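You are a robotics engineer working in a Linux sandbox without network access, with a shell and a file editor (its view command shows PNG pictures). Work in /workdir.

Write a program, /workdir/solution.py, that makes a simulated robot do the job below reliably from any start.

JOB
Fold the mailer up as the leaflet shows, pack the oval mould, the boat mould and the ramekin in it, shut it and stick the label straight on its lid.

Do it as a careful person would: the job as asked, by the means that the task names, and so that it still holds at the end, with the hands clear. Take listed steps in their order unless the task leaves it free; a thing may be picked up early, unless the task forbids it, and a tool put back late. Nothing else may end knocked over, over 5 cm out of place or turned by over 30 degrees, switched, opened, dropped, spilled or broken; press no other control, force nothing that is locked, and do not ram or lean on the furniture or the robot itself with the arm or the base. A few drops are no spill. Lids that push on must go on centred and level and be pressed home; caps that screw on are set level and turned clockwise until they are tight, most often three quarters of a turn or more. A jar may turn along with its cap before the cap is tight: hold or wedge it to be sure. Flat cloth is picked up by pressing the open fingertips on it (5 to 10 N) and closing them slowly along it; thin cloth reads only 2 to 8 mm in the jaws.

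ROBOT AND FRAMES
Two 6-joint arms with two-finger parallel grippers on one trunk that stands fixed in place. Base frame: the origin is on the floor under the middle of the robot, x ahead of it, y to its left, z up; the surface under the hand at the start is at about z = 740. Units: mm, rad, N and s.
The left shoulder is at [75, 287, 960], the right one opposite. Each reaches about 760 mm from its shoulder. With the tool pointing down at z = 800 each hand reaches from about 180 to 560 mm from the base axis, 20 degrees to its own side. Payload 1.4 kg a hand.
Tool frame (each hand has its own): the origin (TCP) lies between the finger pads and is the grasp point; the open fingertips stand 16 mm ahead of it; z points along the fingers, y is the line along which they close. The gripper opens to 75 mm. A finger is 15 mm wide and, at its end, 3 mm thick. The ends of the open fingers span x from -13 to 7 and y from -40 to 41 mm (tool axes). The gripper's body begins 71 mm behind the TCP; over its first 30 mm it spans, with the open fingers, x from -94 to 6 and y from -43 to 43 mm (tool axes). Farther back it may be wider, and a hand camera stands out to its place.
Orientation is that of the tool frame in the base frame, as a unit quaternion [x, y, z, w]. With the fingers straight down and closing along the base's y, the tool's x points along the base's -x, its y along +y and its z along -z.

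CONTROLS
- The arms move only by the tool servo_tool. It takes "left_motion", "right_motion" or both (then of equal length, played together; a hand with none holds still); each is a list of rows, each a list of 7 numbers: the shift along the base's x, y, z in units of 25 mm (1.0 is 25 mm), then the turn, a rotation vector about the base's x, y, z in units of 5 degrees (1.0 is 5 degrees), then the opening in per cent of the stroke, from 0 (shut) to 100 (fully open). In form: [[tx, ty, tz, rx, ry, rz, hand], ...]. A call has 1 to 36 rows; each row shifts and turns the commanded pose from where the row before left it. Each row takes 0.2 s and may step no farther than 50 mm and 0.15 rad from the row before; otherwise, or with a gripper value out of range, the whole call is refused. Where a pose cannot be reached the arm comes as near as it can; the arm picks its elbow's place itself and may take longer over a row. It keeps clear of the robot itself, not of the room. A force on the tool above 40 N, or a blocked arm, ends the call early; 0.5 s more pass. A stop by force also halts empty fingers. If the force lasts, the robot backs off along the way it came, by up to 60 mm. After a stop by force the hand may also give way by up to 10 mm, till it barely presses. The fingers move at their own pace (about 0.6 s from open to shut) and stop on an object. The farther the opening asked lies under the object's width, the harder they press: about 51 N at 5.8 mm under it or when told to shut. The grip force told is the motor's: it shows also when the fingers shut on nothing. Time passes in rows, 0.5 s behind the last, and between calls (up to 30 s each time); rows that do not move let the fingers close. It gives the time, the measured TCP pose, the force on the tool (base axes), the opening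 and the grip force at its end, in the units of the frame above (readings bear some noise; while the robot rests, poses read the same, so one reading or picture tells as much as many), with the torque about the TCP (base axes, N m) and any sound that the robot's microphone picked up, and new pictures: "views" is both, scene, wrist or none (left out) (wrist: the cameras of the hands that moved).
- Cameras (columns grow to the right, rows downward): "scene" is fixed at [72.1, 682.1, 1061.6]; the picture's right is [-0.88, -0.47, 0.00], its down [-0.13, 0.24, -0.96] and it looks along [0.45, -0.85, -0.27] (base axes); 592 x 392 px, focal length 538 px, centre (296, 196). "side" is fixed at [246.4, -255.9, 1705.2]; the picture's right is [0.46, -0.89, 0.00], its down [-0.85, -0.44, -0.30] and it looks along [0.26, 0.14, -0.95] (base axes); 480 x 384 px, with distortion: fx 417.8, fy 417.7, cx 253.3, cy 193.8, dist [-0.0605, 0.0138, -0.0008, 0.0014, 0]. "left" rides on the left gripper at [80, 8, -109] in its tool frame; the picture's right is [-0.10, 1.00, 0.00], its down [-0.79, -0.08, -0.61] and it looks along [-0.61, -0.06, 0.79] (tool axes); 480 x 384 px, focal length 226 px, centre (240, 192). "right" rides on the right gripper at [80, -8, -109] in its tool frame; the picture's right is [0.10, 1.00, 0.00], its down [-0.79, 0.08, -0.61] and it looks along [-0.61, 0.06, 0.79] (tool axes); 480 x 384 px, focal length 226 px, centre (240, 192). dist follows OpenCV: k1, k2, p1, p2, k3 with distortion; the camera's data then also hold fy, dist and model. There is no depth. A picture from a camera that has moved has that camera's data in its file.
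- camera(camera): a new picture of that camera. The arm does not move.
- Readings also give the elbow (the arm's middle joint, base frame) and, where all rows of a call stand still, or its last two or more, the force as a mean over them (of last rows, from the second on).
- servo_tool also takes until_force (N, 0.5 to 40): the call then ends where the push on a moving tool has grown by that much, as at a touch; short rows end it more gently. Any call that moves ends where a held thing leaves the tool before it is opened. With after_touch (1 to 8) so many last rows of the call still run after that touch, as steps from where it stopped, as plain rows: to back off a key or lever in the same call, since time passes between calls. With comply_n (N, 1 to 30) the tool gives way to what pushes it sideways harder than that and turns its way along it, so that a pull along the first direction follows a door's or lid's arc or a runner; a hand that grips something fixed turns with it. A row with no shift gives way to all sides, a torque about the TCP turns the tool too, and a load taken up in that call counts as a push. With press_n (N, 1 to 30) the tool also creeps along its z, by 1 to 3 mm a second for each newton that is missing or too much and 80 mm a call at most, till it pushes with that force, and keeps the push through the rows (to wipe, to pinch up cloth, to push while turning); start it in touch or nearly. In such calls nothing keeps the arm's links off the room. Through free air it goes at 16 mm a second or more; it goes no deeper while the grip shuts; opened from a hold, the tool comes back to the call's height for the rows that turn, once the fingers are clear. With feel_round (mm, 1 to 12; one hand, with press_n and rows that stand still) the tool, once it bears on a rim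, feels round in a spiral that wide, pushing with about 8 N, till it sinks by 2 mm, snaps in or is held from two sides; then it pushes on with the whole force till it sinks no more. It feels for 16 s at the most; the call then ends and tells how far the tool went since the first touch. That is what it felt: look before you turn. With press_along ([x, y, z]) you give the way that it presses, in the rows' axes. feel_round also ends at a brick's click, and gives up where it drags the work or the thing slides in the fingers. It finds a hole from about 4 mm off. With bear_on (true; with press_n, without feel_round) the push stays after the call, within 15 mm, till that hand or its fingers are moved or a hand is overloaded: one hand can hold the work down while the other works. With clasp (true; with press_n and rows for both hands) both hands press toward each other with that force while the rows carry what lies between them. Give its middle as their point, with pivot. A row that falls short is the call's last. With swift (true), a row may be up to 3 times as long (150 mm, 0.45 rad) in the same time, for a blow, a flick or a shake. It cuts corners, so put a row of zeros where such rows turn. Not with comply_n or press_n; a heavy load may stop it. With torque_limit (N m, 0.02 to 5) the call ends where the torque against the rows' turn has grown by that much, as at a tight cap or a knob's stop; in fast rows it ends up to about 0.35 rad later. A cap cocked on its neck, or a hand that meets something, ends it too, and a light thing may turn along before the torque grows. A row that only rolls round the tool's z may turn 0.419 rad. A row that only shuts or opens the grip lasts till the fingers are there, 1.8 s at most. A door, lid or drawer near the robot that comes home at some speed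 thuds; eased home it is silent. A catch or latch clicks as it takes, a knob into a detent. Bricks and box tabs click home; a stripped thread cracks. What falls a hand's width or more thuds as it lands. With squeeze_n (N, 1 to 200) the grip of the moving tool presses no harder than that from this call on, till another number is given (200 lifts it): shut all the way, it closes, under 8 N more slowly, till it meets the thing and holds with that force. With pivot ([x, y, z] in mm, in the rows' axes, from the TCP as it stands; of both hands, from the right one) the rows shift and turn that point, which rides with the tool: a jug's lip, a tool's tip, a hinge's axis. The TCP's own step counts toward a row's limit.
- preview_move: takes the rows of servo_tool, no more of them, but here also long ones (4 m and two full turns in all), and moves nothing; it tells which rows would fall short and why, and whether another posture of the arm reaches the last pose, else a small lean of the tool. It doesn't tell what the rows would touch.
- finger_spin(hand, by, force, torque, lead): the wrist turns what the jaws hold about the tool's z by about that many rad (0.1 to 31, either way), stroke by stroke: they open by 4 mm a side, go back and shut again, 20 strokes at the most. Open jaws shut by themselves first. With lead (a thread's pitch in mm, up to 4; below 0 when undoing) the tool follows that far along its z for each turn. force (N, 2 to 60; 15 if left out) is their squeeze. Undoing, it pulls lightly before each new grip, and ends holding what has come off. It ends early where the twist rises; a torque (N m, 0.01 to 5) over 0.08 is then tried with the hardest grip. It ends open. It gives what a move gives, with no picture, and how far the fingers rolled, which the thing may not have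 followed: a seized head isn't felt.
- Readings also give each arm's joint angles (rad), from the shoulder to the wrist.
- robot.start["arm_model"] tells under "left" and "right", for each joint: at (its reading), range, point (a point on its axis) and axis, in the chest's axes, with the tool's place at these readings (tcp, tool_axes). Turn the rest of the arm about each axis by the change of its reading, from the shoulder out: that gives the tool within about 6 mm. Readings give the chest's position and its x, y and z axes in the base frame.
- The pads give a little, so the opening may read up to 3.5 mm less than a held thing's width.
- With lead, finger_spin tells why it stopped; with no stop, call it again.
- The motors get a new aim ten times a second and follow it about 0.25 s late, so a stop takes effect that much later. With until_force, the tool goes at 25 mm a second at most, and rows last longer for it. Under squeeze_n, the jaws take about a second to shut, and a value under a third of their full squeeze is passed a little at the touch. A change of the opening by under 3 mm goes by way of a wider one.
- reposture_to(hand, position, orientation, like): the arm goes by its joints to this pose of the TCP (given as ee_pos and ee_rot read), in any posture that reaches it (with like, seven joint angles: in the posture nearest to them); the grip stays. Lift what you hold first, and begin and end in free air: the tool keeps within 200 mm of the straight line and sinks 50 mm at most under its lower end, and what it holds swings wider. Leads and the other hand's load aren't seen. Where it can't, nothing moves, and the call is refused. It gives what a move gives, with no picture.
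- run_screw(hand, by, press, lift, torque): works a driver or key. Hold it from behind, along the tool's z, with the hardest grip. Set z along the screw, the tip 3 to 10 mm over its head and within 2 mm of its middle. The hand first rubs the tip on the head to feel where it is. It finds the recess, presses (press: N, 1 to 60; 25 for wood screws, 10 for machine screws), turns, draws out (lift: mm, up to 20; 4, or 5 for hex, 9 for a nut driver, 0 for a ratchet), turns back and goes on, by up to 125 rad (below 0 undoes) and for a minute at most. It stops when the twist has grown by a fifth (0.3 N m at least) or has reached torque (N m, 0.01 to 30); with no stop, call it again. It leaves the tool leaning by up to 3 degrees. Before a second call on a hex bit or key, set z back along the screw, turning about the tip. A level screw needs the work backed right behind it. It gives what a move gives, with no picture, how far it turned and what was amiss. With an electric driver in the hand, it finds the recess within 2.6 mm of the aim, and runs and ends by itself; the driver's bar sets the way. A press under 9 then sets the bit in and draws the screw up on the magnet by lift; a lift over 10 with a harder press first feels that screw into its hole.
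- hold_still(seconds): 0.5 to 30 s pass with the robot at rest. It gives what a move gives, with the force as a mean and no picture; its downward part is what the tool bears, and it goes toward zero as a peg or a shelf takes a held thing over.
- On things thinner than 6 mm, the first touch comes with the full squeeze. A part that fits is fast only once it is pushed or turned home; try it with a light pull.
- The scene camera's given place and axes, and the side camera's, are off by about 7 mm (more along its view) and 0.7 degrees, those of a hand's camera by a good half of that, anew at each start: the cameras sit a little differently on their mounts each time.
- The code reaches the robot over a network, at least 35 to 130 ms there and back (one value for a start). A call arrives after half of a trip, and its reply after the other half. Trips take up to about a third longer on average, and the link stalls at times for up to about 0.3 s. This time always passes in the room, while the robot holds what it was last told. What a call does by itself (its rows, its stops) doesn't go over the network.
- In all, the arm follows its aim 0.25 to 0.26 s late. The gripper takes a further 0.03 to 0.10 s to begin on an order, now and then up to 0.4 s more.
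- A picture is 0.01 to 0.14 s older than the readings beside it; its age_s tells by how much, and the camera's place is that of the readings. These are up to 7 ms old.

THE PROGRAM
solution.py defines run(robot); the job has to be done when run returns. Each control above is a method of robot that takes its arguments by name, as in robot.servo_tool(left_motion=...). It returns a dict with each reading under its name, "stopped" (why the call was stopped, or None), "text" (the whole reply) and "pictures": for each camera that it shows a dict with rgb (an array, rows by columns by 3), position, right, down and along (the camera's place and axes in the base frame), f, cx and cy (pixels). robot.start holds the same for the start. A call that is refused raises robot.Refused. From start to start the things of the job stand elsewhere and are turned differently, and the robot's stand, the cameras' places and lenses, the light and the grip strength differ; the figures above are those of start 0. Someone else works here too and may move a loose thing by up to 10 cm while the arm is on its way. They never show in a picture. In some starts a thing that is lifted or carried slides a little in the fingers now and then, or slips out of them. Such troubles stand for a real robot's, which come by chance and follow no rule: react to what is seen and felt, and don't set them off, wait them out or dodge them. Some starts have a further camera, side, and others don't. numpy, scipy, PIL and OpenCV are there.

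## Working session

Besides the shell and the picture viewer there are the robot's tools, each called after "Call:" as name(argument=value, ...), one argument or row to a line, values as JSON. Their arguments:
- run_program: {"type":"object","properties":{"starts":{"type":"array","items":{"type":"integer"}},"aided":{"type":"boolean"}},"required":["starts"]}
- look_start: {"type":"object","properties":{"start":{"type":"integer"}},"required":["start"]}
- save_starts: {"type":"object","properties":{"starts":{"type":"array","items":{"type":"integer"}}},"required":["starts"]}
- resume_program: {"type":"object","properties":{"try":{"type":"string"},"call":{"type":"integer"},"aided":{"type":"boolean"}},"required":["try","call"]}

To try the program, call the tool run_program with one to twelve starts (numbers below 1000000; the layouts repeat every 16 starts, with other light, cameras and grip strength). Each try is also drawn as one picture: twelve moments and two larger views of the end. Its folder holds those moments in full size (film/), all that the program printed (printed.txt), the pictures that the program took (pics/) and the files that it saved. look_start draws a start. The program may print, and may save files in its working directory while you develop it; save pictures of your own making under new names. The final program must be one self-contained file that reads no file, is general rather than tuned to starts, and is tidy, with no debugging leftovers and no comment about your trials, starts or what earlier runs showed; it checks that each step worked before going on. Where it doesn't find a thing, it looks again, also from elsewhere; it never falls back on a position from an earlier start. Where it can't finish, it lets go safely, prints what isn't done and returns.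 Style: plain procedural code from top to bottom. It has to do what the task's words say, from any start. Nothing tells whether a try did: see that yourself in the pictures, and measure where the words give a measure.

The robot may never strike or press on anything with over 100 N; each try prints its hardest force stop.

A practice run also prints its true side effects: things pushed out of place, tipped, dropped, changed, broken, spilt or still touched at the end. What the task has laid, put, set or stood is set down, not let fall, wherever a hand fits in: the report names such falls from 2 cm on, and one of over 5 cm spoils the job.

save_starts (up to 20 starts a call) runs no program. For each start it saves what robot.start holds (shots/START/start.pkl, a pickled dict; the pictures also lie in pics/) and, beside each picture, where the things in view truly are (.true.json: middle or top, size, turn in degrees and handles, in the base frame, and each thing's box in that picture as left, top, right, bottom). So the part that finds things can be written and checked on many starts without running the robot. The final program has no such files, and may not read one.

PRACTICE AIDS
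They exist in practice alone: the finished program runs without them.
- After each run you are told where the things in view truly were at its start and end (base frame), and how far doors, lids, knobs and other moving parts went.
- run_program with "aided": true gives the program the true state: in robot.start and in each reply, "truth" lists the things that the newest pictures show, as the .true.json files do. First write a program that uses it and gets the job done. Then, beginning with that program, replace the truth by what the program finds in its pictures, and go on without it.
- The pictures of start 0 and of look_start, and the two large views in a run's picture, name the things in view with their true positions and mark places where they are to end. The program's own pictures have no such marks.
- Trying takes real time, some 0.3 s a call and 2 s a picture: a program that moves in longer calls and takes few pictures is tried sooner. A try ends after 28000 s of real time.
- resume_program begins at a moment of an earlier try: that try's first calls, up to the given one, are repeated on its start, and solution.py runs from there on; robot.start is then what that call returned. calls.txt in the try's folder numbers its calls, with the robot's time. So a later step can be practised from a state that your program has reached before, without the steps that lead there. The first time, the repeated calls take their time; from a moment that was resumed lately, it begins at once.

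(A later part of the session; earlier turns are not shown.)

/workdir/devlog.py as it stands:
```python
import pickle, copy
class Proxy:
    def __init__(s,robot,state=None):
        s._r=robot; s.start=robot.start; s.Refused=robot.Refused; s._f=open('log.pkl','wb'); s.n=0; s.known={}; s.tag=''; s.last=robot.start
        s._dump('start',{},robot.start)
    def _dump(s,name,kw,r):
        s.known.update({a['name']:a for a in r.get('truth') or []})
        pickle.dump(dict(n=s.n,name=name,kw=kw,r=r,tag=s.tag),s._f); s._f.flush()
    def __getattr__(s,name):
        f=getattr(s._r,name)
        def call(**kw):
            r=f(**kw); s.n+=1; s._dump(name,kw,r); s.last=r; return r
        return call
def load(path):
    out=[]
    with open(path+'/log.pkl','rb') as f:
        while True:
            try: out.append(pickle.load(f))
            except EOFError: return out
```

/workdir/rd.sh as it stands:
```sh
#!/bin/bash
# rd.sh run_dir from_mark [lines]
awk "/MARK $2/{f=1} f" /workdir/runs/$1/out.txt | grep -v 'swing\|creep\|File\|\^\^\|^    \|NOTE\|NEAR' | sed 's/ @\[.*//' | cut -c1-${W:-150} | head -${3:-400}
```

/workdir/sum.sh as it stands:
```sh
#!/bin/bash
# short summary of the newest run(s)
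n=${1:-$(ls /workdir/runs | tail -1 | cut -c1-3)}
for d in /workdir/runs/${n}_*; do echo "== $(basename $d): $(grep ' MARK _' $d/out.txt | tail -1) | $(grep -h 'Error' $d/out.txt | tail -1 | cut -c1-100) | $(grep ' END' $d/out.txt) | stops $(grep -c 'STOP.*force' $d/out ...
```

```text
truly, at the start (base frame, mm): mailer middle [479.0, 9.0, 741.0], turned -100.0 degrees; oval mould middle [430.0, -268.0, 749.0], turned 3.0 degrees; mailer inside top [483.0, 8.0, 743.0], turned -100.0 degrees; boat mould middle [490.0, 304.0, 748.0], turned -69.0 degrees; ramekin middle [614.0, 239.0, 751.0], turned 30.0 degrees; label middle [553.0, -331.0, 815.0], turned -79.0 degrees; plain silver cup middle [418.0, 475.0, 753.0], turned -141.0 degrees; plain silver cup middle [418.0, 400.0, 753.0], turned -128.0 degrees; plain silver cup middle [418.0, 550.0, 753.0], turned -154.0 degrees; plain silver cup middle [418.0, 625.0, 753.0], turned -167.0 degrees; mailer right front ear middle [383.0, -83.0, 741.0], turned to -0.0 degrees (shut 90.0, open 0.0); fluted gold cup middle [494.0, 475.0, 753.0], turned -141.0 degrees; fluted gold cup middle [494.0, 400.0, 753.0], turned -128.0 degrees; fluted gold cup middle [494.0, 550.0, 753.0], turned -154.0 degrees; mailer front wall middle [400.0, 23.0, 741.0], turned to 0.0 degrees (shut 90.0, open 0.0); mailer right wall top middle [453.0, -139.0, 741.0], turned to -0.0 degrees (shut 90.0, open 0.0)
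truly, at the end (base frame, mm): mailer middle [401.0, 1.0, 741.0], turned -90.0 degrees; oval mould middle [401.0, 48.0, 752.0], turned 101.0 degrees; mailer inside top [405.0, 1.0, 743.0], turned -90.0 degrees; boat mould middle [398.0, -46.0, 751.0], turned -107.0 degrees; ramekin middle [417.0, -7.0, 754.0], turned -60.0 degrees; label middle [402.0, -18.0, 799.0], turned -90.0 degrees; mailer right wall top middle [401.0, -84.0, 800.0], turned to 86.2 degrees (shut 90.0, open 0.0); mailer left wall top middle [401.0, 86.0, 799.0], turned to 94.0 degrees (shut 90.0, open 0.0); mailer right front ear middle [369.0, -84.0, 771.0], turned to 89.4 degrees (shut 90.0, open 0.0); mailer right outer wall middle [401.0, -87.0, 771.0], turned to 89.5 degrees (shut 90.0, open 0.0); mailer right inner wall middle [401.0, -80.0, 772.0], turned to 93.1 degrees (shut 90.0, open 0.0); mailer left front ear middle [370.0, 86.0, 771.0], turned to 89.4 degrees (shut 90.0, open 0.0); mailer right lid wing middle [402.0, -75.0, 776.0], turned to 92.5 degrees (shut 90.0, open 0.0); mailer left outer wall middle [401.0, 90.0, 771.0], turned to 89.5 degrees (shut 90.0, open 0.0); mailer right back ear middle [429.0, -84.0, 769.0], turned to 89.5 degrees (shut 90.0, open 0.0); mailer left lid wing middle [402.0, 77.0, 776.0], turned to 92.2 degrees (shut 90.0, open 0.0)
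truly, parts that move: mailer right front ear turns from 90 (shut) to 0 (open) degrees: -0 at the start, -78.9 to 163.7 on the way, 89.4 at the end; mailer front wall turns from 90 (shut) to 0 (open) degrees: 0 at the start, 0 to 161.6 on the way, 85.2 at the end; mailer right wall top turns from 90 (shut) to 0 (open) degrees: -0 at the start, -0 to 97.9 on the way, 86.2 at the end; mailer left front ear turns from 90 (shut) to 0 (open) degrees: -0 at the start, -78.9 to 166 on the way, 89.4 at the end; mailer right inner wall turns from 90 (shut) to 0 (open) degrees: -0 at the start, -0.1 to 108.8 on the way, 93.1 at the end; mailer left outer wall turns from 90 (shut) to 0 (open) degrees: -0 at the start, -0.2 to 90.5 on the way, 89.5 at the end; mailer right outer wall turns from 90 (shut) to 0 (open) degrees: -0 at the start, -0 to 90.4 on the way, 89.5 at the end; mailer left wall top turns from 90 (shut) to 0 (open) degrees: -0 at the start, -0 to 99.1 on the way, 94 at the end

start 75: the program ran to its end; ended at 1281 s after 781 calls; force stops 0; side effects: none; picture: runs/108_start75/film.png
truly, at the start (base frame, mm): mailer middle [427.0, -25.0, 741.0], turned -90.0 degrees; oval mould middle [450.0, -374.0, 749.0], turned -26.0 degrees; mailer inside top [431.0, -25.0, 743.0], turned -90.0 degrees; boat mould middle [470.0, 304.0, 748.0], turned 167.0 degrees; ramekin middle [577.0, 300.0, 751.0], turned 129.0 degrees; label middle [524.0, -355.0, 815.0], turned -90.0 degrees; mailer left front ear middle [348.0, 83.0, 741.0], turned to -0.0 degrees (shut 90.0, open 0.0); mailer left outer wall middle [427.0, 93.0, 741.0], turned to -0.0 degrees (shut 90.0, open 0.0); mailer left wall top middle [427.0, 125.0, 741.0], turned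 to -0.0 degrees (shut 90.0, open 0.0); mailer right front ear middle [348.0, -132.0, 741.0], turned to -0.0 degrees (shut 90.0, open 0.0); mailer left inner wall middle [427.0, 157.0, 741.0], turned to -0.0 degrees (shut 90.0, open 0.0); mailer front wall middle [347.0, -24.0, 741.0], turned to -0.0 degrees (shut 90.0, open 0.0); mailer right outer wall middle [427.0, -142.0, 741.0], turned to -0.0 degrees (shut 90.0, open 0.0); mailer right wall top middle [427.0, -174.0, 741.0], turned to -0.0 degrees (shut 90.0, open 0.0); mailer right inner wall middle [427.0, -206.0, 741.0], turned to -0.0 degrees (shut 90.0, open 0.0); mailer left back ear middle [506.0, 83.0, 741.0], turned to 0.0 degrees (shut 90.0, open 0.0)
truly, at the end (base frame, mm): mailer middle [385.0, 11.0, 741.0], turned -90.0 degrees; oval mould middle [390.0, 52.0, 752.0], turned 103.0 degrees; mailer inside top [389.0, 11.0, 743.0], turned -90.0 degrees; boat mould middle [382.0, -38.0, 751.0], turned 77.0 degrees; ramekin middle [402.0, 0.0, 754.0], turned 33.0 degrees; label middle [385.0, -9.0, 799.0], turned -90.0 degrees; mailer right wall top middle [385.0, -74.0, 799.0], turned to 93.4 degrees (shut 90.0, open 0.0); mailer left wall top middle [386.0, 97.0, 799.0], turned to 94.3 degrees (shut 90.0, open 0.0); mailer right front ear middle [355.0, -74.0, 769.0], turned to 89.4 degrees (shut 90.0, open 0.0); mailer left front ear middle [356.0, 97.0, 769.0], turned to 89.4 degrees (shut 90.0, open 0.0); mailer right outer wall middle [385.0, -77.0, 771.0], turned to 89.5 degrees (shut 90.0, open 0.0); mailer left outer wall middle [386.0, 100.0, 771.0], turned to 89.5 degrees (shut 90.0, open 0.0); mailer right inner wall middle [385.0, -70.0, 771.0], turned to 85.9 degrees (shut 90.0, open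 0.0); mailer right lid wing middle [386.0, -65.0, 776.0], turned to 92.3 degrees (shut 90.0, open 0.0); mailer left lid wing middle [387.0, 87.0, 776.0], turned to 93.8 degrees (shut 90.0, open 0.0); mailer left inner wall middle [386.0, 93.0, 771.0], turned to 85.0 degrees (shut 90.0, open 0.0)
truly, parts that move: mailer left front ear turns from 90 (shut) to 0 (open) degrees: -0 at the start, -78.8 to 165 on the way, 89.4 at the end; mailer left outer wall turns from 90 (shut) to 0 (open) degrees: -0 at the start, -0.2 to 90.5 on the way, 89.5 at the end; mailer left wall top turns from 90 (shut) to 0 (open) degrees: -0 at the start, -0 to 99.1 on the way, 94.3 at the end; mailer right front ear turns from 90 (shut) to 0 (open) degrees: -0 at the start, -78.8 to 165 on the way, 89.4 at the end; mailer left inner wall turns from 90 (shut) to 0 (open) degrees: -0 at the start, -0.1 to 109.4 on the way, 85 at the end; mailer front wall turns from 90 (shut) to 0 (open) degrees: -0 at the start, -0 to 161.8 on the way, 89 at the end; mailer right outer wall turns from 90 (shut) to 0 (open) degrees: -0 at the start, -0 to 90.4 on the way, 89.5 at the end; mailer right wall top turns from 90 (shut) to 0 (open) degrees: -0 at the start, -0 to 99.2 on the way, 93.4 at the end

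start 76: the program ran to its end; ended at 1205 s after 732 calls; force stops 0; side effects: none; picture: runs/108_start76/film.png
truly, at the start (base frame, mm): mailer middle [437.0, 12.0, 741.0], turned -60.0 degrees; oval mould middle [419.0, -245.0, 749.0], turned -64.0 degrees; mailer inside top [440.0, 14.0, 743.0], turned -60.0 degrees; boat mould middle [356.0, 181.0, 751.0], turned 27.0 degrees; ramekin middle [585.0, 287.0, 751.0], turned -96.0 degrees; label middle [516.0, -356.0, 815.0], turned -82.0 degrees; mailer right front ear middle [422.0, -121.0, 741.0], turned to -0.0 degrees (shut 90.0, open 0.0); mailer front wall middle [367.0, -28.0, 741.0], turned to -0.0 degrees (shut 90.0, open 0.0); plain silver cup middle [368.0, 475.0, 753.0], turned -141.0 degrees; plain silver cup middle [368.0, 400.0, 753.0], turned -128.0 degrees; mailer right outer wall middle [495.0, -90.0, 741.0], turned to -0.0 degrees (shut 90.0, open 0.0); mailer left front ear middle [315.0, 66.0, 742.0], turned to -0.0 degrees (shut 90.0, open 0.0); plain silver cup middle [368.0, 550.0, 753.0], turned -154.0 degrees; mailer right wall top middle [511.0, -118.0, 741.0], turned to 0.0 degrees (shut 90.0, open 0.0); mailer right inner wall middle [527.0, -146.0, 741.0], turned to 0.0 degrees (shut 90.0, open 0.0); fluted gold cup middle [444.0, 475.0, 753.0], turned -141.0 degrees
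truly, at the end (base frame, mm): mailer middle [383.0, -11.0, 741.0], turned -91.0 degrees; oval mould middle [381.0, 35.0, 752.0], turned -80.0 degrees; mailer inside top [387.0, -11.0, 743.0], turned -91.0 degrees; boat mould middle [375.0, -58.0, 751.0], turned 76.0 degrees; ramekin middle [398.0, -21.0, 754.0], turned -179.0 degrees; label middle [383.0, -27.0, 799.0], turned -90.0 degrees; mailer left wall top middle [384.0, 75.0, 799.0], turned to 94.3 degrees (shut 90.0, open 0.0); mailer right wall top middle [381.0, -96.0, 800.0], turned to 87.5 degrees (shut 90.0, open 0.0); mailer left front ear middle [353.0, 75.0, 771.0], turned to 89.4 degrees (shut 90.0, open 0.0); mailer right front ear middle [350.0, -95.0, 771.0], turned to 89.4 degrees (shut 90.0, open 0.0); mailer left outer wall middle [384.0, 78.0, 771.0], turned to 89.5 degrees (shut 90.0, open 0.0); mailer right outer wall middle [381.0, -99.0, 771.0], turned to 89.5 degrees (shut 90.0, open 0.0); mailer left lid wing middle [385.0, 66.0, 776.0], turned to 91.6 degrees (shut 90.0, open 0.0); mailer left inner wall middle [384.0, 71.0, 771.0], turned to 85.0 degrees (shut 90.0, open 0.0); mailer right inner wall middle [381.0, -92.0, 772.0], turned to 91.7 degrees (shut 90.0, open 0.0); mailer right lid wing middle [382.0, -87.0, 776.0], turned to 92.1 degrees (shut 90.0, open 0.0)
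truly, parts that move: mailer right front ear turns from 90 (shut) to 0 (open) degrees: -0 at the start, -78.9 to 164.8 on the way, 89.4 at the end; mailer front wall turns from 90 (shut) to 0 (open) degrees: -0 at the start, -0 to 161.6 on the way, 85.2 at the end; mailer right outer wall turns from 90 (shut) to 0 (open) degrees: -0 at the start, -0 to 90.4 on the way, 89.5 at the end; mailer left front ear turns from 90 (shut) to 0 (open) degrees: -0 at the start, -78.9 to 164.5 on the way, 89.4 at the end; mailer right wall top turns from 90 (shut) to 0 (open) degrees: 0 at the start, 0 to 99.2 on the way, 87.5 at the end; mailer right inner wall turns from 90 (shut) to 0 (open) degrees: 0 at the start, -0.1 to 110.6 on the way, 91.7 at the end; mailer left inner wall turns from 90 (shut) to 0 (open) degrees: 0 at the start, 0 to 112.5 on the way, 85 at the end; mailer left wall top turns from 90 (shut) to 0 (open) degrees: -0 at the start, -0.3 to 99.1 on the way, 94.3 at the end

start 77: the program ran to its end; ended at 1193 s after 728 calls; force stops 0; side effects: none; picture: runs/108_start77/film.png
truly, at the start (base frame, mm): mailer middle [347.0, 46.0, 741.0], turned -83.0 degrees; oval mould middle [323.0, -254.0, 749.0], turned 2.0 degrees; mailer inside top [351.0, 47.0, 743.0], turned -83.0 degrees; boat mould middle [601.0, 220.0, 748.0], turned -169.0 degrees; ramekin middle [408.0, 311.0, 751.0], turned -78.0 degrees; label middle [470.0, -311.0, 815.0], turned -69.0 degrees; mailer left wall top middle [328.0, 195.0, 741.0], turned to -0.0 degrees (shut 90.0, open 0.0); mailer left inner wall middle [324.0, 226.0, 741.0], turned to -0.0 degrees (shut 90.0, open 0.0); mailer left outer wall middle [332.0, 163.0, 741.0], turned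 to -0.0 degrees (shut 90.0, open 0.0); mailer left back ear middle [411.0, 163.0, 741.0], turned to 0.0 degrees (shut 90.0, open 0.0); mailer left front ear middle [254.0, 143.0, 741.0], turned to -0.0 degrees (shut 90.0, open 0.0); mailer right front ear middle [282.0, -70.0, 741.0], turned to -0.0 degrees (shut 90.0, open 0.0); mailer right wall top middle [366.0, -102.0, 741.0], turned to -0.0 degrees (shut 90.0, open 0.0); mailer right inner wall middle [370.0, -134.0, 741.0], turned to -0.0 degrees (shut 90.0, open 0.0); mailer right outer wall middle [362.0, -70.0, 741.0], turned to -0.0 degrees (shut 90.0, open 0.0); mailer left lid wing middle [493.0, 164.0, 741.0], turned to 0.0 degrees (shut 90.0, open 0.0)
truly, at the end (base frame, mm): mailer middle [393.0, 16.0, 741.0], turned -91.0 degrees; oval mould middle [394.0, 57.0, 752.0], turned -78.0 degrees; boat mould middle [384.0, -30.0, 751.0], turned -110.0 degrees; ramekin middle [407.0, 6.0, 754.0], turned -172.0 degrees; label middle [390.0, -10.0, 799.0], turned -91.0 degrees; mailer left wall top middle [395.0, 101.0, 799.0], turned to 94.2 degrees (shut 90.0, open 0.0); mailer left front ear middle [363.0, 102.0, 771.0], turned to 89.4 degrees (shut 90.0, open 0.0); mailer left outer wall middle [395.0, 104.0, 771.0], turned to 89.5 degrees (shut 90.0, open 0.0); mailer left lid wing middle [395.0, 92.0, 776.0], turned to 92.8 degrees (shut 90.0, open 0.0); mailer left inner wall middle [394.0, 97.0, 771.0], turned to 85.0 degrees (shut 90.0, open 0.0); mailer right wall top middle [391.0, -69.0, 800.0], turned to 88.8 degrees (shut 90.0, open 0.0); mailer left back ear middle [423.0, 100.0, 769.0], turned to 89.5 degrees (shut 90.0, open 0.0); mailer right front ear middle [359.0, -69.0, 771.0],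 turned to 89.4 degrees (shut 90.0, open 0.0); mailer right outer wall middle [390.0, -73.0, 771.0], turned to 89.5 degrees (shut 90.0, open 0.0); mailer right inner wall middle [391.0, -66.0, 771.0], turned to 90.5 degrees (shut 90.0, open 0.0); mailer right lid wing middle [392.0, -61.0, 776.0], turned to 91.8 degrees (shut 90.0, open 0.0)
truly, parts that move: mailer left wall top turns from 90 (shut) to 0 (open) degrees: -0 at the start, -0 to 98.4 on the way, 94.2 at the end; mailer left inner wall turns from 90 (shut) to 0 (open) degrees: -0 at the start, -0.1 to 106.6 on the way, 85 at the end; mailer left outer wall turns from 90 (shut) to 0 (open) degrees: -0 at the start, -0.2 to 90.4 on the way, 89.5 at the end; mailer left back ear turns from 90 (shut) to 0 (open) degrees: 0 at the start, -48.6 to 172 on the way, 89.5 at the end; mailer left front ear turns from 90 (shut) to 0 (open) degrees: -0 at the start, -78.8 to 165 on the way, 89.4 at the end; mailer right front ear turns from 90 (shut) to 0 (open) degrees: -0 at the start, -78.8 to 165.3 on the way, 89.4 at the end; mailer right wall top turns from 90 (shut) to 0 (open) degrees: -0 at the start, -0 to 97.7 on the way, 88.8 at the end; mailer right inner wall turns from 90 (shut) to 0 (open) degrees: -0 at the start, -0 to 106.5 on the way, 90.5 at the end

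start 78: the program ran to its end; ended at 862 s after 518 calls; force stops 0; side effects: none; picture: runs/108_start78/film.png
truly, at the start (base frame, mm): mailer middle [436.0, -7.0, 741.0], turned -84.0 degrees; oval mould middle [444.0, -297.0, 749.0], turned -34.0 degrees; mailer inside top [440.0, -7.0, 743.0], turned -84.0 degrees; boat mould middle [524.0, 210.0, 748.0], turned -6.0 degrees; ramekin middle [393.0, 255.0, 751.0], turned 132.0 degrees; label middle [542.0, -271.0, 815.0], turned -78.0 degrees; mailer left inner wall middle [419.0, 174.0, 741.0], turned to -0.0 degrees (shut 90.0, open 0.0); mailer left wall top middle [422.0, 142.0, 741.0], turned to -0.0 degrees (shut 90.0, open 0.0); mailer left front ear middle [347.0, 92.0, 741.0], turned to -0.0 degrees (shut 90.0, open 0.0); mailer left outer wall middle [425.0, 110.0, 741.0], turned to -0.0 degrees (shut 90.0, open 0.0); mailer right front ear middle [368.0, -121.0, 741.0], turned to -0.0 degrees (shut 90.0, open 0.0); mailer front wall middle [356.0, -15.0, 741.0], turned to 0.0 degrees (shut 90.0, open 0.0); mailer left back ear middle [504.0, 108.0, 741.0], turned to 0.0 degrees (shut 90.0, open 0.0); mailer right outer wall middle [447.0, -124.0, 741.0], turned to -0.0 degrees (shut 90.0, open 0.0); mailer right wall top middle [450.0, -156.0, 741.0], turned to -0.0 degrees (shut 90.0, open 0.0); mailer right inner wall middle [453.0, -187.0, 741.0], turned to -0.0 degrees (shut 90.0, open 0.0)
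truly, at the end (base frame, mm): mailer middle [391.0, 66.0, 741.0], turned -90.0 degrees; oval mould middle [391.0, 115.0, 752.0], turned -80.0 degrees; mailer inside top [395.0, 66.0, 743.0], turned -90.0 degrees; boat mould middle [531.0, 305.0, 748.0], turned -127.0 degrees; ramekin middle [439.0, 313.0, 751.0], turned 44.0 degrees; label middle [542.0, -271.0, 815.0], turned -78.0 degrees; mailer left lid wing middle [446.0, 164.0, 850.0], turned to -0.6 degrees (shut 90.0, open 0.0); mailer left wall top middle [391.0, 151.0, 800.0], turned to 86.4 degrees (shut 90.0, open 0.0); mailer left front ear middle [360.0, 151.0, 770.0], turned to 89.4 degrees (shut 90.0, open 0.0); mailer left outer wall middle [391.0, 155.0, 771.0], turned to 89.5 degrees (shut 90.0, open 0.0); mailer left inner wall middle [391.0, 147.0, 772.0], turned to 92.9 degrees (shut 90.0, open 0.0); mailer tuck flap middle [452.0, 66.0, 924.0], turned to 0.2 degrees (shut 90.0, open 0.0); mailer left back ear middle [420.0, 151.0, 769.0], turned to 89.4 degrees (shut 90.0, open 0.0); mailer lid middle [446.0, 66.0, 849.0], turned to -4.4 degrees (shut 90.0, open 0.0); mailer front wall middle [338.0, 66.0, 770.0], turned to 87.0 degrees (shut 90.0, open 0.0); mailer right lid wing middle [447.0, -32.0, 850.0], turned to 0.0 degrees (shut 90.0, open 0.0)
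truly, parts that move: mailer left inner wall turns from 90 (shut) to 0 (open) degrees: -0 at the start, -0.1 to 108.5 on the way, 92.9 at the end; mailer left wall top turns from 90 (shut) to 0 (open) degrees: -0 at the start, -0 to 98.2 on the way, 86.4 at the end; mailer left front ear turns from 90 (shut) to 0 (open) degrees: -0 at the start, -77.8 to 164.4 on the way, 89.4 at the end; mailer left outer wall turns from 90 (shut) to 0 (open) degrees: -0 at the start, -0.2 to 90.4 on the way, 89.5 at the end; mailer right front ear turns from 90 (shut) to 0 (open) degrees: -0 at the start, -77.8 to 164.8 on the way, 89.4 at the end; mailer front wall turns from 90 (shut) to 0 (open) degrees: 0 at the start, 0 to 161.1 on the way, 87 at the end; mailer left back ear turns from 90 (shut) to 0 (open) degrees: 0 at the start, -49.3 to 166.8 on the way, 89.4 at the end; mailer right outer wall turns from 90 (shut) to 0 (open) degrees: -0 at the start, -0 to 90.3 on the way, 89.5 at the end

start 79: the program ran to its end; ended at 1225 s after 728 calls; force stops 0; side effects: none; picture: runs/108_start79/film.png
truly, at the start (base frame, mm): mailer middle [325.0, -41.0, 741.0], turned -57.0 degrees; oval mould middle [366.0, -331.0, 749.0], turned 49.0 degrees; mailer inside top [329.0, -39.0, 743.0], turned -57.0 degrees; boat mould middle [436.0, 140.0, 751.0], turned -15.0 degrees; ramekin middle [321.0, 251.0, 751.0], turned 89.0 degrees; label middle [450.0, -294.0, 815.0], turned -83.0 degrees; mailer left back ear middle [333.0, 92.0, 741.0], turned to 0.0 degrees (shut 90.0, open 0.0); mailer left outer wall middle [261.0, 57.0, 741.0], turned to 0.0 degrees (shut 90.0, open 0.0); mailer left lid wing middle [405.0, 129.0, 741.0], turned to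 -0.0 degrees (shut 90.0, open 0.0); mailer left wall top middle [243.0, 84.0, 741.0], turned to 0.0 degrees (shut 90.0, open 0.0); mailer left inner wall middle [226.0, 111.0, 741.0], turned to 0.0 degrees (shut 90.0, open 0.0); mailer back wall middle [393.0, 4.0, 741.0], turned to -0.0 degrees (shut 90.0, open 0.0); mailer lid middle [459.0, 47.0, 741.0], turned to -0.0 degrees (shut 90.0, open 0.0); mailer left front ear middle [200.0, 6.0, 741.0], turned to -0.0 degrees (shut 90.0, open 0.0); mailer right front ear middle [318.0, -174.0, 742.0], turned to -0.0 degrees (shut 90.0, open 0.0); mailer front wall middle [258.0, -85.0, 741.0], turned to -0.0 degrees (shut 90.0, open 0.0)
truly, at the end (base frame, mm): mailer middle [400.0, 40.0, 741.0], turned -90.0 degrees; oval mould middle [396.0, 84.0, 752.0], turned 97.0 degrees; mailer inside top [404.0, 40.0, 743.0], turned -90.0 degrees; boat mould middle [393.0, -8.0, 751.0], turned 72.0 degrees; ramekin middle [406.0, 32.0, 754.0], turned -3.0 degrees; label middle [399.0, 23.0, 799.0], turned -90.0 degrees; mailer left wall top middle [399.0, 125.0, 799.0], turned to 94.3 degrees (shut 90.0, open 0.0); mailer left front ear middle [368.0, 125.0, 771.0], turned to 89.4 degrees (shut 90.0, open 0.0); mailer left outer wall middle [399.0, 128.0, 771.0], turned to 89.5 degrees (shut 90.0, open 0.0); mailer left lid wing middle [400.0, 116.0, 776.0], turned to 92.9 degrees (shut 90.0, open 0.0); mailer left inner wall middle [400.0, 121.0, 771.0], turned to 84.9 degrees (shut 90.0, open 0.0); mailer left back ear middle [428.0, 125.0, 769.0], turned to 89.5 degrees (shut 90.0, open 0.0); fluted gold cup middle [344.0, 350.0, 753.0], turned -128.0 degrees; label feeder middle [495.0, -289.0, 777.0], turned -83.0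 degrees; plain silver cup middle [268.0, 350.0, 753.0], turned -128.0 degrees; mailer right wall top middle [400.0, -46.0, 800.0], turned to 84.9 degrees (shut 90.0, open 0.0)
truly, parts that move: mailer left back ear turns from 90 (shut) to 0 (open) degrees: 0 at the start, -52.2 to 172 on the way, 89.5 at the end; mailer left outer wall turns from 90 (shut) to 0 (open) degrees: 0 at the start, -0.2 to 90.4 on the way, 89.5 at the end; mailer left lid wing turns from 90 (shut) to 0 (open) degrees: -0 at the start, -0 to 172 on the way, 92.9 at the end; mailer left wall top turns from 90 (shut) to 0 (open) degrees: 0 at the start, 0 to 98.5 on the way, 94.3 at the end; mailer left inner wall turns from 90 (shut) to 0 (open) degrees: 0 at the start, -0.1 to 108.9 on the way, 84.9 at the end; mailer back wall turns from 90 (shut) to 0 (open) degrees: -0 at the start, -0 to 160.4 on the way, 91.3 at the end; mailer lid turns from 90 (shut) to 0 (open) degrees: -0 at the start, -26.7 to 91.4 on the way, 91.3 at the end; mailer left front ear turns from 90 (shut) to 0 (open) degrees: -0 at the start, -78.8 to 164.5 on the way, 89.4 at the end
```

```bash
cd /workdir; ./sum.sh; W=190 ./rd.sh 108_start78 _fold_sides 60; W=190 ./rd.sh 108_start71 _shut_lid 30; grep -h -A1 'LEANT\|STOP.*force' runs/108_*/out.txt | cut -c1-150 | head -40
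```

```text
== 108_start68: 721 MARK _stick_label |  | 723 END real 1359 cpu 38 sim 1225.3 | stops 0 notes 5
== 108_start69: 766 MARK _stick_label |  | 768 END real 1471 cpu 45 sim 1301.3 | stops 0 notes 0
== 108_start70: 688 MARK _stick_label |  | 690 END real 1375 cpu 42 sim 1205.0 | stops 0 notes 0
== 108_start71: 742 MARK _stick_label |  | 744 END real 1397 cpu 43 sim 1208.9 | stops 1 notes 0
== 108_start72: 836 MARK _stick_label |  | 838 END real 1642 cpu 43 sim 1410.7 | stops 0 notes 0
== 108_start73: 734 MARK _stick_label |  | 736 END real 1423 cpu 44 sim 1255.8 | stops 0 notes 0
== 108_start74: 679 MARK _stick_label |  | 681 END real 1369 cpu 38 sim 1195.4 | stops 1 notes 0
== 108_start75: 779 MARK _stick_label |  | 781 END real 1466 cpu 44 sim 1281.1 | stops 0 notes 0
== 108_start76: 730 MARK _stick_label |  | 732 END real 1358 cpu 41 sim 1204.8 | stops 0 notes 0
== 108_start77: 726 MARK _stick_label |  | 728 END real 1351 cpu 40 sim 1192.6 | stops 0 notes 0
== 108_start78: 387 MARK _fold_sides | RuntimeError: the boat is not to be seen | 518 END real 911 cpu 27 sim 861.8 | stops 0 notes 0
== 108_start79: 726 MARK _stick_label |  | 728 END real 1400 cpu 39 sim 1225.2 | stops 0 notes 0
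387 MARK _fold_sides
394 obs right 0.66 moved [-2.4 -1.8] 0.1 err [-2.7 -3.1] 0.3  outerL~79 topL~79
398 spy 0.8993990628300897
398 seen [ 449.2 -295.3] ease -19.275885400456445
398 park [ 406. -248.] 59.99999999999999
401 pick 35 0.97 [ 1.  -0.1] 0
404 pick 0 0.84 [-0.2  0.3] 0
407 oval at [  53. -363.    9.] yaw 56 tilt 0 [740.0, 759.0] 28.0
409 oval up [  51. -359.   44.] yaw 58 tilt 2 [774.0, 795.0] 2.9
414 oval parked [   9. -316.    9.] yaw 62 tilt 0 [740.0, 759.0] 28.0
417 spy 0.9530358935094793
417 seen [ 405.6 -247.5] ease 12.748859723429613
420 pick 35 0.94 [-2.  -2.5] 0
424 pick 0 0.89 [-1.6 -0. ] 2
428 oval at [   9. -316.    9.] yaw 62 tilt 0 [740.0, 759.0] 28.0
430 oval up [  13. -320.   49.] yaw 70 tilt 3 [776.0, 801.0] 2.2
435 obs left 0.67 moved [2.1 4.9] 0.7 err [-0.7  1.9] 1.0  outerR~81 topR~78
437 oval over [-3. 29. 85.] yaw 8 tilt 9 [811.0, 839.0] 2.2
446 oval down [-1. 39. 15.] yaw 8 tilt 8 [741.0, 769.0] 2.2
448 oval off [ 0. 49. 12.] yaw 10 tilt 0 [743.0, 762.0] 16.2
453 obs right 0.67 moved [ 1.1 -0.7] -0.1 err [-1.6 -3.7] 0.2  outerL~79 topL~79
454 packed 0.6045333895117287
454 MARK oval
458 obs left 0.67 moved [1.6 6.8] 0.9 err [-0.  3.] 1.2  topR~78
462 spy 0.8133155913573255
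462 seen [504.8 264.2] ease -1000.0
462 park [526. 304.] -59.99999999999999
465 pick 35 0.75 [-1.5  1.1] 0
471 pick 0 0.85 [1.2 0.6] 0
476 boat at [111. 194.   8.] yaw -84 tilt 0 [740.0, 757.0] 28.0
478 boat up [109. 194.  44.] yaw -79 tilt 2 [775.0, 793.0] 2.5
483 boat parked [132. 234.   8.] yaw -59 tilt 0 [740.0, 757.0] 28.2
486 spy 0.5887185472055639
486 seen [526.6 302. ] ease 7.9420218556150575
489 pick 35 0.53 [-7.6  3.3] -2
492 pick 0 0.67 [0.6 0.8] -2
498 boat at [132. 234.   8.] yaw -59 tilt 0 [740.0, 757.0] 28.1
500 boat up [140. 239.   8.] yaw -37 tilt 180 [740.0, 757.0] 0.1
505 spy 0.32144115169861065
508 spy 0.303903573080945
511 spy 0.40471599923876866
514 spy 0.3612069844369803
514 REPORT Stopped: the boat is not to be seen. Not done: packing, the lid's wings, shutting the lid, the label.
514 Traceback (most recent call last):
RuntimeError: the boat is not to be seen

518 MARK end
518 END real 911 cpu 27 sim 861.8
681 MARK _shut_lid
688 refit [-0.8 -0.4  1.2] -0.026897294753446356
700 taken [ 124.8 -334.8  138. ] yaw 14 39 [854.0, 902.0] tip [  97.1 -343.4  161.8] [-26.7 188.6 121.1] [374.  35.]
702 MARK label
706 obs left 0.58 moved [0.4 2.2] -0.2 err [-1.4  0.2] 0.4  outerR~78 topR~81
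708 CLIP right [0. 0. 0. 5. 0. 0.]
709 UNREACH right 7 [353.  28. 863.]
709 CLIP right [0. 0. 0. 5. 0. 0.]
710 UNREACH right 7 [353.  28. 863.]
710 CLIP right [0. 0. 0. 6. 0. 0.]
711 UNREACH right 7 [353.  28. 863.]
711 CLIP right [0. 0. 0. 6. 0. 0.]
712 UNREACH right 7 [353.  28. 863.]
712 CLIP right [0. 0. 0. 6. 0. 0.]
713 UNREACH right 7 [353.  28. 863.]
713 CLIP right [0. 0. 0. 7. 0. 0.]
714 over [14.   1.5 85. ] yaw 2 34 [801.0, 848.0] tip [-12.6  -2.5 104.9] [ 37.6 126.6 135.1] [374.  35.]
717 trim [5.3 1.5] 1.268942622061293
717 UNREACH right 31 [353.  29. 859.]
717 CLIP right [0. 0. 0. 6. 0. 0.]
718 UNREACH right 31 [353.  29. 859.]
718 CLIP right [0. 0. 0. 6. 0. 0.]
719 UNREACH right 31 [353.  29. 859.]
719 CLIP right [0. 0. 0. 6. 0. 0.]
720 UNREACH right 31 [353.  29. 859.]
720 CLIP right [0. 0. 0. 6. 0. 0.]
721 UNREACH right 31 [353.  29. 859.]
721 CLIP right [0. 0. 0. 6. 0. 0.]
722 UNREACH right 28 [341.  29. 818.]
722 CLIP right [0. 0. 0. 6. 0. 0.]
152 STOP stopped in row 3 (right hand): the force on the tool passed its limit at 40 N (the reading
153 more 141 r 48 N 7.5 [-2.5, 1.1, 5.0] Lfear=-10 Rfear=-10 @[380.0, 33.0, 741.0] -1 t0
--
96 STOP stopped in row 1 (right hand): the force on the tool passed its limit at 40 N (the reading
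100 more 121 r 46 N 3.3 [-8.8, 4.3, 2.4] back=26 front=119 @[383.0, 7.0, 741.0] -2 t0
--
517 LEANT 222, -2.967] the left forearm leant on something, up to 4 N chest position: [0.0, -0.2, 96
518 LEANT 222, -2.967] the left forearm leant on something, up to 4 N chest position: [0.1, -0.2, 96
518 ramekin down [ 20.2 -11.6  16. ] yaw -90 tilt 3 [743.0, 769.0] 4.1
```

```bash
cd /workdir && ls runs/108_start78/pics | tail -12; sed -n '/^483/,/^505/p' runs/108_start78/out.txt | cut -c1-160; cat t11.py; cat find.py
```

```text
542_left.json
542_left.png
545_left.json
545_left.png
558_left.json
558_left.png
561_left.json
561_left.png
564_left.json
564_left.png
568_left.json
568_left.png
483 boat parked [132. 234.   8.] yaw -59 tilt 0 [740.0, 757.0] 28.2
483 swing left [0, 0, 0] 12 [22, 68]
486 spy 0.5887185472055639
486 seen [526.6 302. ] ease 7.9420218556150575
486 swing left [0, 0, 0] 46 [79, 61]
489 pick 35 0.53 [-7.6  3.3] -2
492 pick 0 0.67 [0.6 0.8] -2
498 boat at [132. 234.   8.] yaw -59 tilt 0 [740.0, 757.0] 28.1
500 boat up [140. 239.   8.] yaw -37 tilt 180 [740.0, 757.0] 0.1
502 swing left [0, 0, 0] 55 [77, 88]
505 spy 0.32144115169861065
import devlog,sys,numpy as np,dev
np.set_printoptions(precision=1,suppress=True,linewidth=200)
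L=devlog.load('runs/'+sys.argv[1]); h=sys.argv[2]; names=sys.argv[5:]
for e in L[int(sys.argv[3]):int(sys.argv[4])+1]:
    r=e['r']; t={dev.short(a['name']):a.get('now',a.get('centre')) for a in r.get('truth') or []}
    print(e['n'],e['name'][:5],len(e['kw'].get(h+'_motion',[])),r.get(h+'_ee_pos'),r.get(h+'_ft_force'),r.get(h+'_width'),r.get(h+'_grip_force'),(r.get('stopped') or '')[:40],*[f'{n}={t[n]}' for n in names if n in t])
from cal import *
MOULDS={'oval':(40.5,27,19),'boat':(41,17,17),'ramekin':(26,26,22)}
CELL=3.0
GRID=np.stack(np.meshgrid(np.arange(130,860,CELL),np.arange(-680,560,CELL),indexing='ij'),-1)
PATCH=np.stack(np.meshgrid(*[np.arange(-22,23)*CELL]*2,indexing='ij'),-1)
def mean_over(image,shape): return cv2.filter2D(image,-1,np.float32(shape/shape.sum()))
def tinted(v):
    if 'grey' not in v:
        rg,gb,total=chroma(v['rgb']); green=(rg<-0.035)&(gb>0.015)
        v.update(grey=np.clip((0.075-gb-0.5*np.abs(rg))/0.065,0,1),green=green,light=total/np.median(total[green] if green.any() else total))
    return v
def from_above(v,image,z,outside=0):
    P=np.dstack([GRID,np.full(GRID.shape[:2],z)]); u=proj(v['C'],P).astype(np.float32)
    return cv2.remap(np.where(v['mask']>0,outside,image).astype(np.float32),u[...,0],u[...,1],cv2.INTER_LINEAR,borderValue=outside)
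def on_grid(image,p): return map_coordinates(image,np.moveaxis((p[...,:2]-GRID[0,0])/CELL,-1,0),order=1,mode='nearest')
def find_table(views):
    """the frame of the table's front right corner"""
    front=[]; right=[]
    for v in map(tinted,views):
        top=cv2.morphologyEx(np.float32(v['green']),cv2.MORPH_OPEN,np.ones((5,5))); soft=cv2.GaussianBlur(top,(0,0),2)
        rim=(top>cv2.erode(top,np.ones((3,3))))&(cv2.dilate(v['mask'],np.ones((7,7)))==0)&(cv2.dilate(v['grey'],np.ones((7,7)))>0.5)
        u=np.argwhere(rim)[:,::-1]; n=np.c_[cv2.Sobel(soft,-1,1,0)[rim],cv2.Sobel(soft,-1,0,1)[rim]]; n/=np.linalg.norm(n,axis=1)[:,None]+1e-6
        p=on_plane(v['C'],u,TABLE); d=on_plane(v['C'],u+np.c_[-n[:,1],n[:,0]],TABLE)-p; d/=np.linalg.norm(d,axis=1)[:,None]+1e-6
        low=on_plane(v['C'],u,TABLE-25); near=np.linalg.norm(p-v['C'][:3,3],axis=1)<650
        front.append(np.where(low[:,:1]>p[:,:1],low,p)[near&(d[:,1]<-0.9),:2]); right.append(p[near&(d[:,0]>0.9)&(p[:,1]<-250),:2])
    front=np.concatenate(front); right=np.concatenate(right)
    if len(front)<100 or len(right)<30: return None
    def peak(x):
        g=np.arange(x.min(),x.max()+1); votes=np.exp(-((x[:,None]-g)/3)**2).sum(0); return votes.max(),g[votes.argmax()]
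    (_,x),a=max((peak(front[::3]@planar(0,0,a)[:2,0]),a) for a in np.arange(-5,5.1,0.25))
    R=planar(0,0,a)[:2,:2]
    return planar(*R@[x,peak(right@R[:,1])[1]],a)
def bare_map(views,B):
    """for each place the distance from anything but bare table and the flat blank"""
    votes=total=0
    for v in map(tinted,views):
        d=np.linalg.norm(GRID-v['C'][:2,3],axis=-1); weight=from_above(v,np.ones_like(v['grey']),TABLE)/(1+(d/(v['C'][2,3]-TABLE))**2)**3
        votes=votes+weight*from_above(v,v['green'],TABLE); total=total+weight
    card=blank_gap((GRID-B[:2,3])@B[:2,:2])<8
    bare=cv2.morphologyEx(np.uint8((votes>0.5*total)&(total>1e-3)|card),cv2.MORPH_CLOSE,cv2.getStructuringElement(cv2.MORPH_ELLIPSE,(11,11)))
    return cv2.distanceTransform(bare,cv2.DIST_L2,5)*CELL
def mould_points(name):
    """the rim, and the ramekin's foot; a tin's outside mirrors the table and does not show"""
    a,b,h=MOULDS[name]; t=np.linspace(0,2*np.pi,72,endpoint=False); rim=np.c_[a*np.cos(t),b*np.sin(t),h+0*t]
    return np.r_[rim,rim*[0.93,0.93,0]] if name=='ramekin' else rim
def fit_mould(v,name,B,reaches=(7,5,3,2,2)):
    """match a mould's outline to the picture; gives its pose and the share of the outline that fits"""
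    t=np.linspace(0,2*np.pi,48,endpoint=False); n=np.c_[np.cos(t),np.sin(t)]; M=mould_points(name); C=v['C']
    moved=lambda x:B@pose(rotv([0,0,np.radians(x[2])]),[x[0],x[1],0]); x=np.zeros(4)
    for reach in reaches:
        P=M[(proj(C,at(moved(x),M))@n.T).argmax(0)]; u=proj(C,at(moved(x),P))+n*(0.7+x[3]); k=np.clip(np.int32(u),0,[479,383])
        off,g=find_edges(v['grey'],u,n,reach); ok=(g>0.25)&(v['mask'][k[:,1],k[:,0]]==0)
        gaps=lambda x:((proj(C,at(moved(x),P))-u)*n).sum(1)+0.7+x[3]-off
        w=ok/np.sqrt(1+(gaps(x)/(reach/3))**2); x=solve(lambda x:np.r_[gaps(x)*w,x*[0.03,0.03,0.02,6]],x,1,0.01)
    inside=map_coordinates(v['grey'],(u-n*3).T[::-1],order=1,mode='nearest')
    return moved(x),np.mean(ok*inside*np.exp(-(gaps(x)*np.linalg.norm(B[:3,3]-C[:3,3])/FOC/1.6)**2))
def find_mould(v,name,near=None,most=130):
    """the place in this view that looks most like the mould, and how well it does"""
    a,b,h=MOULDS[name]; grey=from_above(tinted(v),v['grey'],TABLE+h-3,0.4)
    turns=np.arange(-90,90,15) if a>b else [0]; scores=[]
    for t in turns:
        p=PATCH@planar(0,0,t)[:2,:2]; oval=lambda d:np.hypot(p[...,0]/(a+d),p[...,1]/(b+d))<1
        scores.append(mean_over(grey,oval(-2))-mean_over(grey,oval(11)&~oval(4)))
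    x,y=np.moveaxis((GRID-S['table'][:2,3])@S['table'][:2,:2],-1,0); ours=(x>5)&(y>10)&((y<800)|(S['bare']>10))&((x<390)|(y>650))
    if 'label' in S: ours&=np.abs((GRID-S['label'][:2,3])@S['label'][:2,:2]-[40,0]).max(-1)>68
    for other,B in S['moulds'].items(): ours&=(np.linalg.norm(GRID-B[:2,3],axis=-1)>35)|(other==name)
    score=np.max(scores,0)*ours*(np.linalg.norm(GRID-near[:2],axis=-1)<most if near is not None else 1); found=[(0,None)]
    for _ in range(5):
        i=np.unravel_index(score.argmax(),score.shape)
        if score[i]<0.45: break
        B=planar(*GRID[i],turns[np.argmax([s[i] for s in scores])]); B,share=fit_mould(v,name,B); score[np.linalg.norm(GRID-GRID[i],axis=-1)<25]=0
        light=np.median(map_coordinates(v['light'],proj(v['C'],at(B,mould_points(name)[:72]*[0.7,0.7,1])).T[::-1],order=1,mode='nearest'))
        found.append((share*on_grid(ours*1.,B[None,:2,3])[0]*(1 if (light<1.15)==(name=='boat') else 0.8),B))
    return max(found,key=lambda f:f[0])
def find_label(v,z=TABLE+75):
    """the label on its feeder: a white oblong on dark blue"""
    light=tinted(v)['light']; white=from_above(v,(light>1.6)&(v['grey']>0.5),z); blue=from_above(v,(chroma(v['rgb'])[1]<-0.005)&(light<1.3),z); best=(1.55,None)
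    for a in range(-80,81,4):
        x,y=np.moveaxis(PATCH@planar(0,0,a)[:2,:2],-1,0); y=np.abs(y)
        score=mean_over(white,(np.abs(x)<37)&(y<25))+mean_over(blue,(x>-5)&(x<54)&(y<41)&((x>40)|(y>28)))
        i=np.unravel_index(score.argmax(),score.shape); best=max(best,(score[i],raised(planar(*GRID[i],a),z-TABLE)),key=lambda b:b[0])
    return None if best[1] is None else fit_label(v,best[1],(6,5,4,2,2))
def label_outline():
    t=np.linspace(-0.85,0.85,12); o=np.ones(12)
    return np.r_[np.c_[38*t,26*o],np.c_[38*t,-26*o],np.c_[38*o,26*t],np.c_[-38*o,26*t]],np.repeat([[0,1],[0,-1],[1,0],[-1,0]],12,0)
def fit_label(v,B,reaches=(5,4,2,2),least=0.6,level=100):
    P,N=[np.c_[a,np.zeros(48)] for a in label_outline()]; C=v['C']; f=v['rgb'][...,2].astype(np.float32)
    moved=lambda x:nudge(B,x); x=np.zeros(6)
    for reach in reaches:
        u=proj(C,at(moved(x),P)); t=proj(C,at(moved(x),P+np.cross([0,0,1],N)))-u; n=np.c_[-t[:,1],t[:,0]]/np.linalg.norm(t,axis=1)[:,None]
        n*=np.sign(((proj(C,at(moved(x),P+N))-u)*n).sum(1))[:,None]; off,g=find_edges(f,u,n,reach); k=np.clip(np.int32(u),0,[479,383]); ok=(g>15)&(v['mask'][k[:,1],k[:,0]]==0)
        gaps=lambda x:((proj(C,at(moved(x),P))-u)*n).sum(1)+0.35-off
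        w=ok/np.sqrt(1+(gaps(x)/(reach/3))**2); x=solve(lambda x:np.r_[gaps(x)*w,x*[level,level,0.03,0.03,0.03,0.3]],x,1,0.01)
    return moved(x) if np.mean(ok&(np.abs(gaps(x))<1))>least else None
```

```bash
cd /workdir && ls runs/108_start78/pics/*.png | tail -10 | tr '\n' ' '; cat > /tmp/v.py <<'EOF'
import cv2,numpy as np,glob
fs=sorted(glob.glob('runs/108_start78/pics/*.png'))[-9:]
ims=[cv2.imread(f) for f in fs[:6]]
cv2.imwrite('pics/m40.png',np.vstack([np.hstack(ims[:3]),np.hstack(ims[3:6])]))
EOF
python3 /tmp/v.py; python3 t11.py 108_start78 left 490 500
```

```text
runs/108_start78/pics/514_left.png runs/108_start78/pics/517_left.png runs/108_start78/pics/523_left.png runs/108_start78/pics/539_left.png runs/108_start78/pics/542_left.png runs/108_start78/pics/545_left.png runs/108_start78/pics/558_left.png runs/108_start78/pics/561_left.png runs/108_start78/pics/564_left.png runs/108_start78/pics/568_left.png 490 servo 6 [532.8, 325.9, 803.3] [1.5, -0.4, 2.5] 28.1 0.2 
491 hold_ 0 [532.7, 326.0, 803.1] [-0.5, -1.2, 2.4] 28.1 0.1 
492 camer 0 None None None None 
493 servo 4 [533.8, 324.0, 776.6] [-10.0, -2.5, 1.1] 28.1 0.0 
494 servo 4 [532.9, 323.8, 770.1] [-2.4, 0.1, 2.2] 28.1 0.1 
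495 servo 1 [532.6, 323.7, 770.1] [-7.2, -2.3, 2.3] 28.1 0.1 
496 servo 1 [531.5, 323.5, 767.8] [-9.8, -3.1, 1.1] 28.1 0.0 
497 servo 1 [531.5, 323.4, 767.2] [-10.3, -3.0, 1.7] 28.1 0.0 
498 servo 1 [537.0, 324.4, 772.0] [-1.6, -0.7, -2.8] 28.1 0.0 
499 servo 1 [539.8, 325.2, 776.4] [6.2, 2.5, -2.0] 0.1 40.0 
500 servo 5 [534.4, 326.6, 803.0] [0.1, 0.3, -3.2] 0.1 40.3 
```

View /workdir/pics/m40.png

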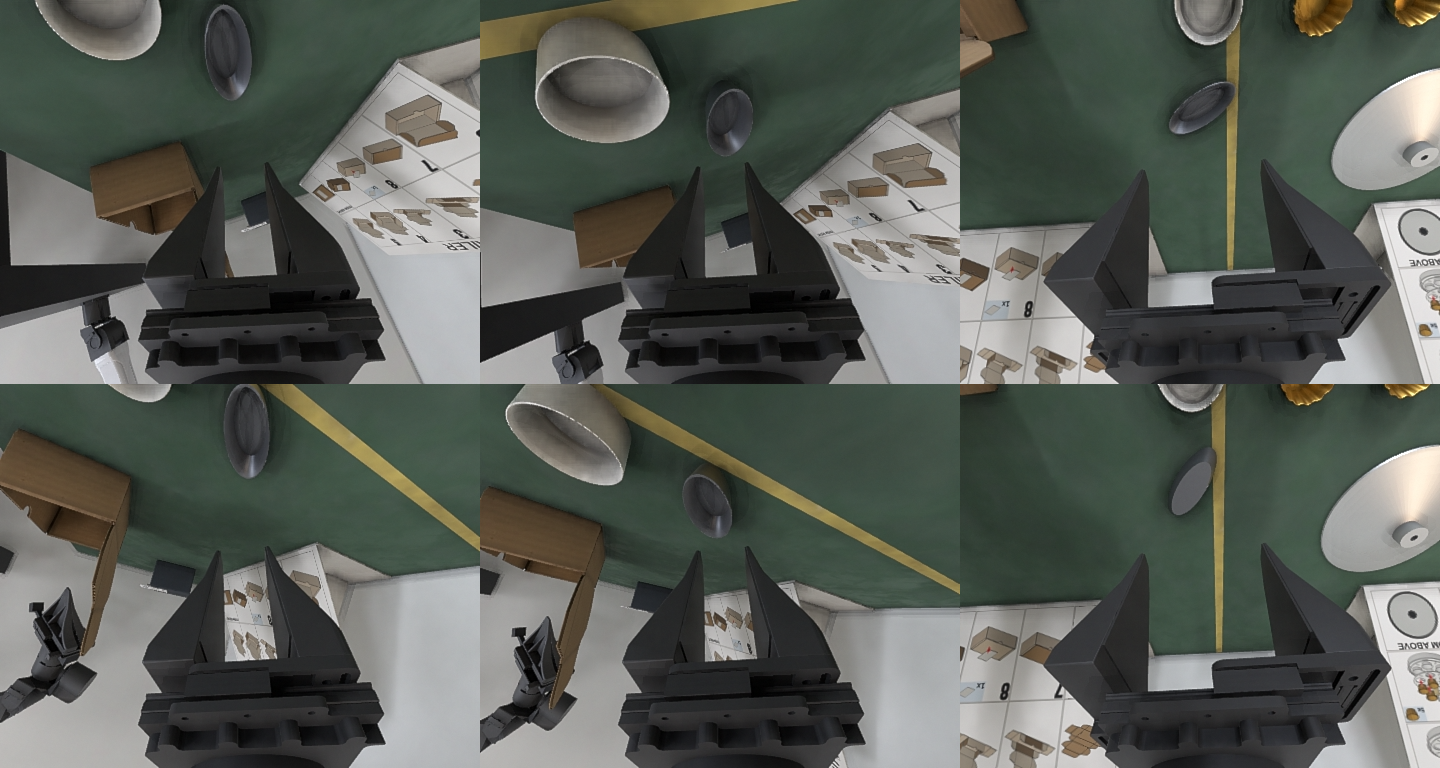

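```bash
cd /workdir && cat replay.py devlog.py
```

```text
"""dev: run a step function against the replies logged in a run"""
import pickle,devlog,dev,core,sys
class Done(Exception): pass
class Fake:
    class Refused(Exception): pass
    def __init__(s,run,n0):
        s.log=devlog.load('/workdir/runs/'+run); s.start=s.log[0]['r']; s.known={}; s.n=n0; s.last=s.start
        s.i=1 if n0 is None else next(i for i,e in enumerate(s.log) if i and e['n']>n0)
        for e in s.log[:s.i]: s.known.update({a['name']:a for a in e['r'].get('truth') or []})
    def __getattr__(s,name):
        def call(**kw):
            if s.i>=len(s.log): raise Done
            e=s.log[s.i]; s.i+=1; s.n=e['n']; s.last=e['r']; s.known.update({a['name']:a for a in e['r'].get('truth') or []}); return e['r']
        return call
def setup(run,markfile=None):
    n=None
    if markfile: n,st=pickle.load(open('/workdir/runs/'+markfile,'rb')); core.S.update(st)
    r=Fake(run,n); dev.R[0]=r
    if not markfile: core.begin(r.start)
    for m in list(sys.modules.values()):
        if str(getattr(m,'__file__','')).startswith('/workdir/') and hasattr(m,'mark'): m.mark=lambda n:None
    return r
import pickle, copy
class Proxy:
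    def __init__(s,robot,state=None):
        s._r=robot; s.start=robot.start; s.Refused=robot.Refused; s._f=open('log.pkl','wb'); s.n=0; s.known={}; s.tag=''; s.last=robot.start
        s._dump('start',{},robot.start)
    def _dump(s,name,kw,r):
        s.known.update({a['name']:a for a in r.get('truth') or []})
        pickle.dump(dict(n=s.n,name=name,kw=kw,r=r,tag=s.tag),s._f); s._f.flush()
    def __getattr__(s,name):
        f=getattr(s._r,name)
        def call(**kw):
            r=f(**kw); s.n+=1; s._dump(name,kw,r); s.last=r; return r
        return call
def load(path):
    out=[]
    with open(path+'/log.pkl','rb') as f:
        while True:
            try: out.append(pickle.load(f))
            except EOFError: return out
```

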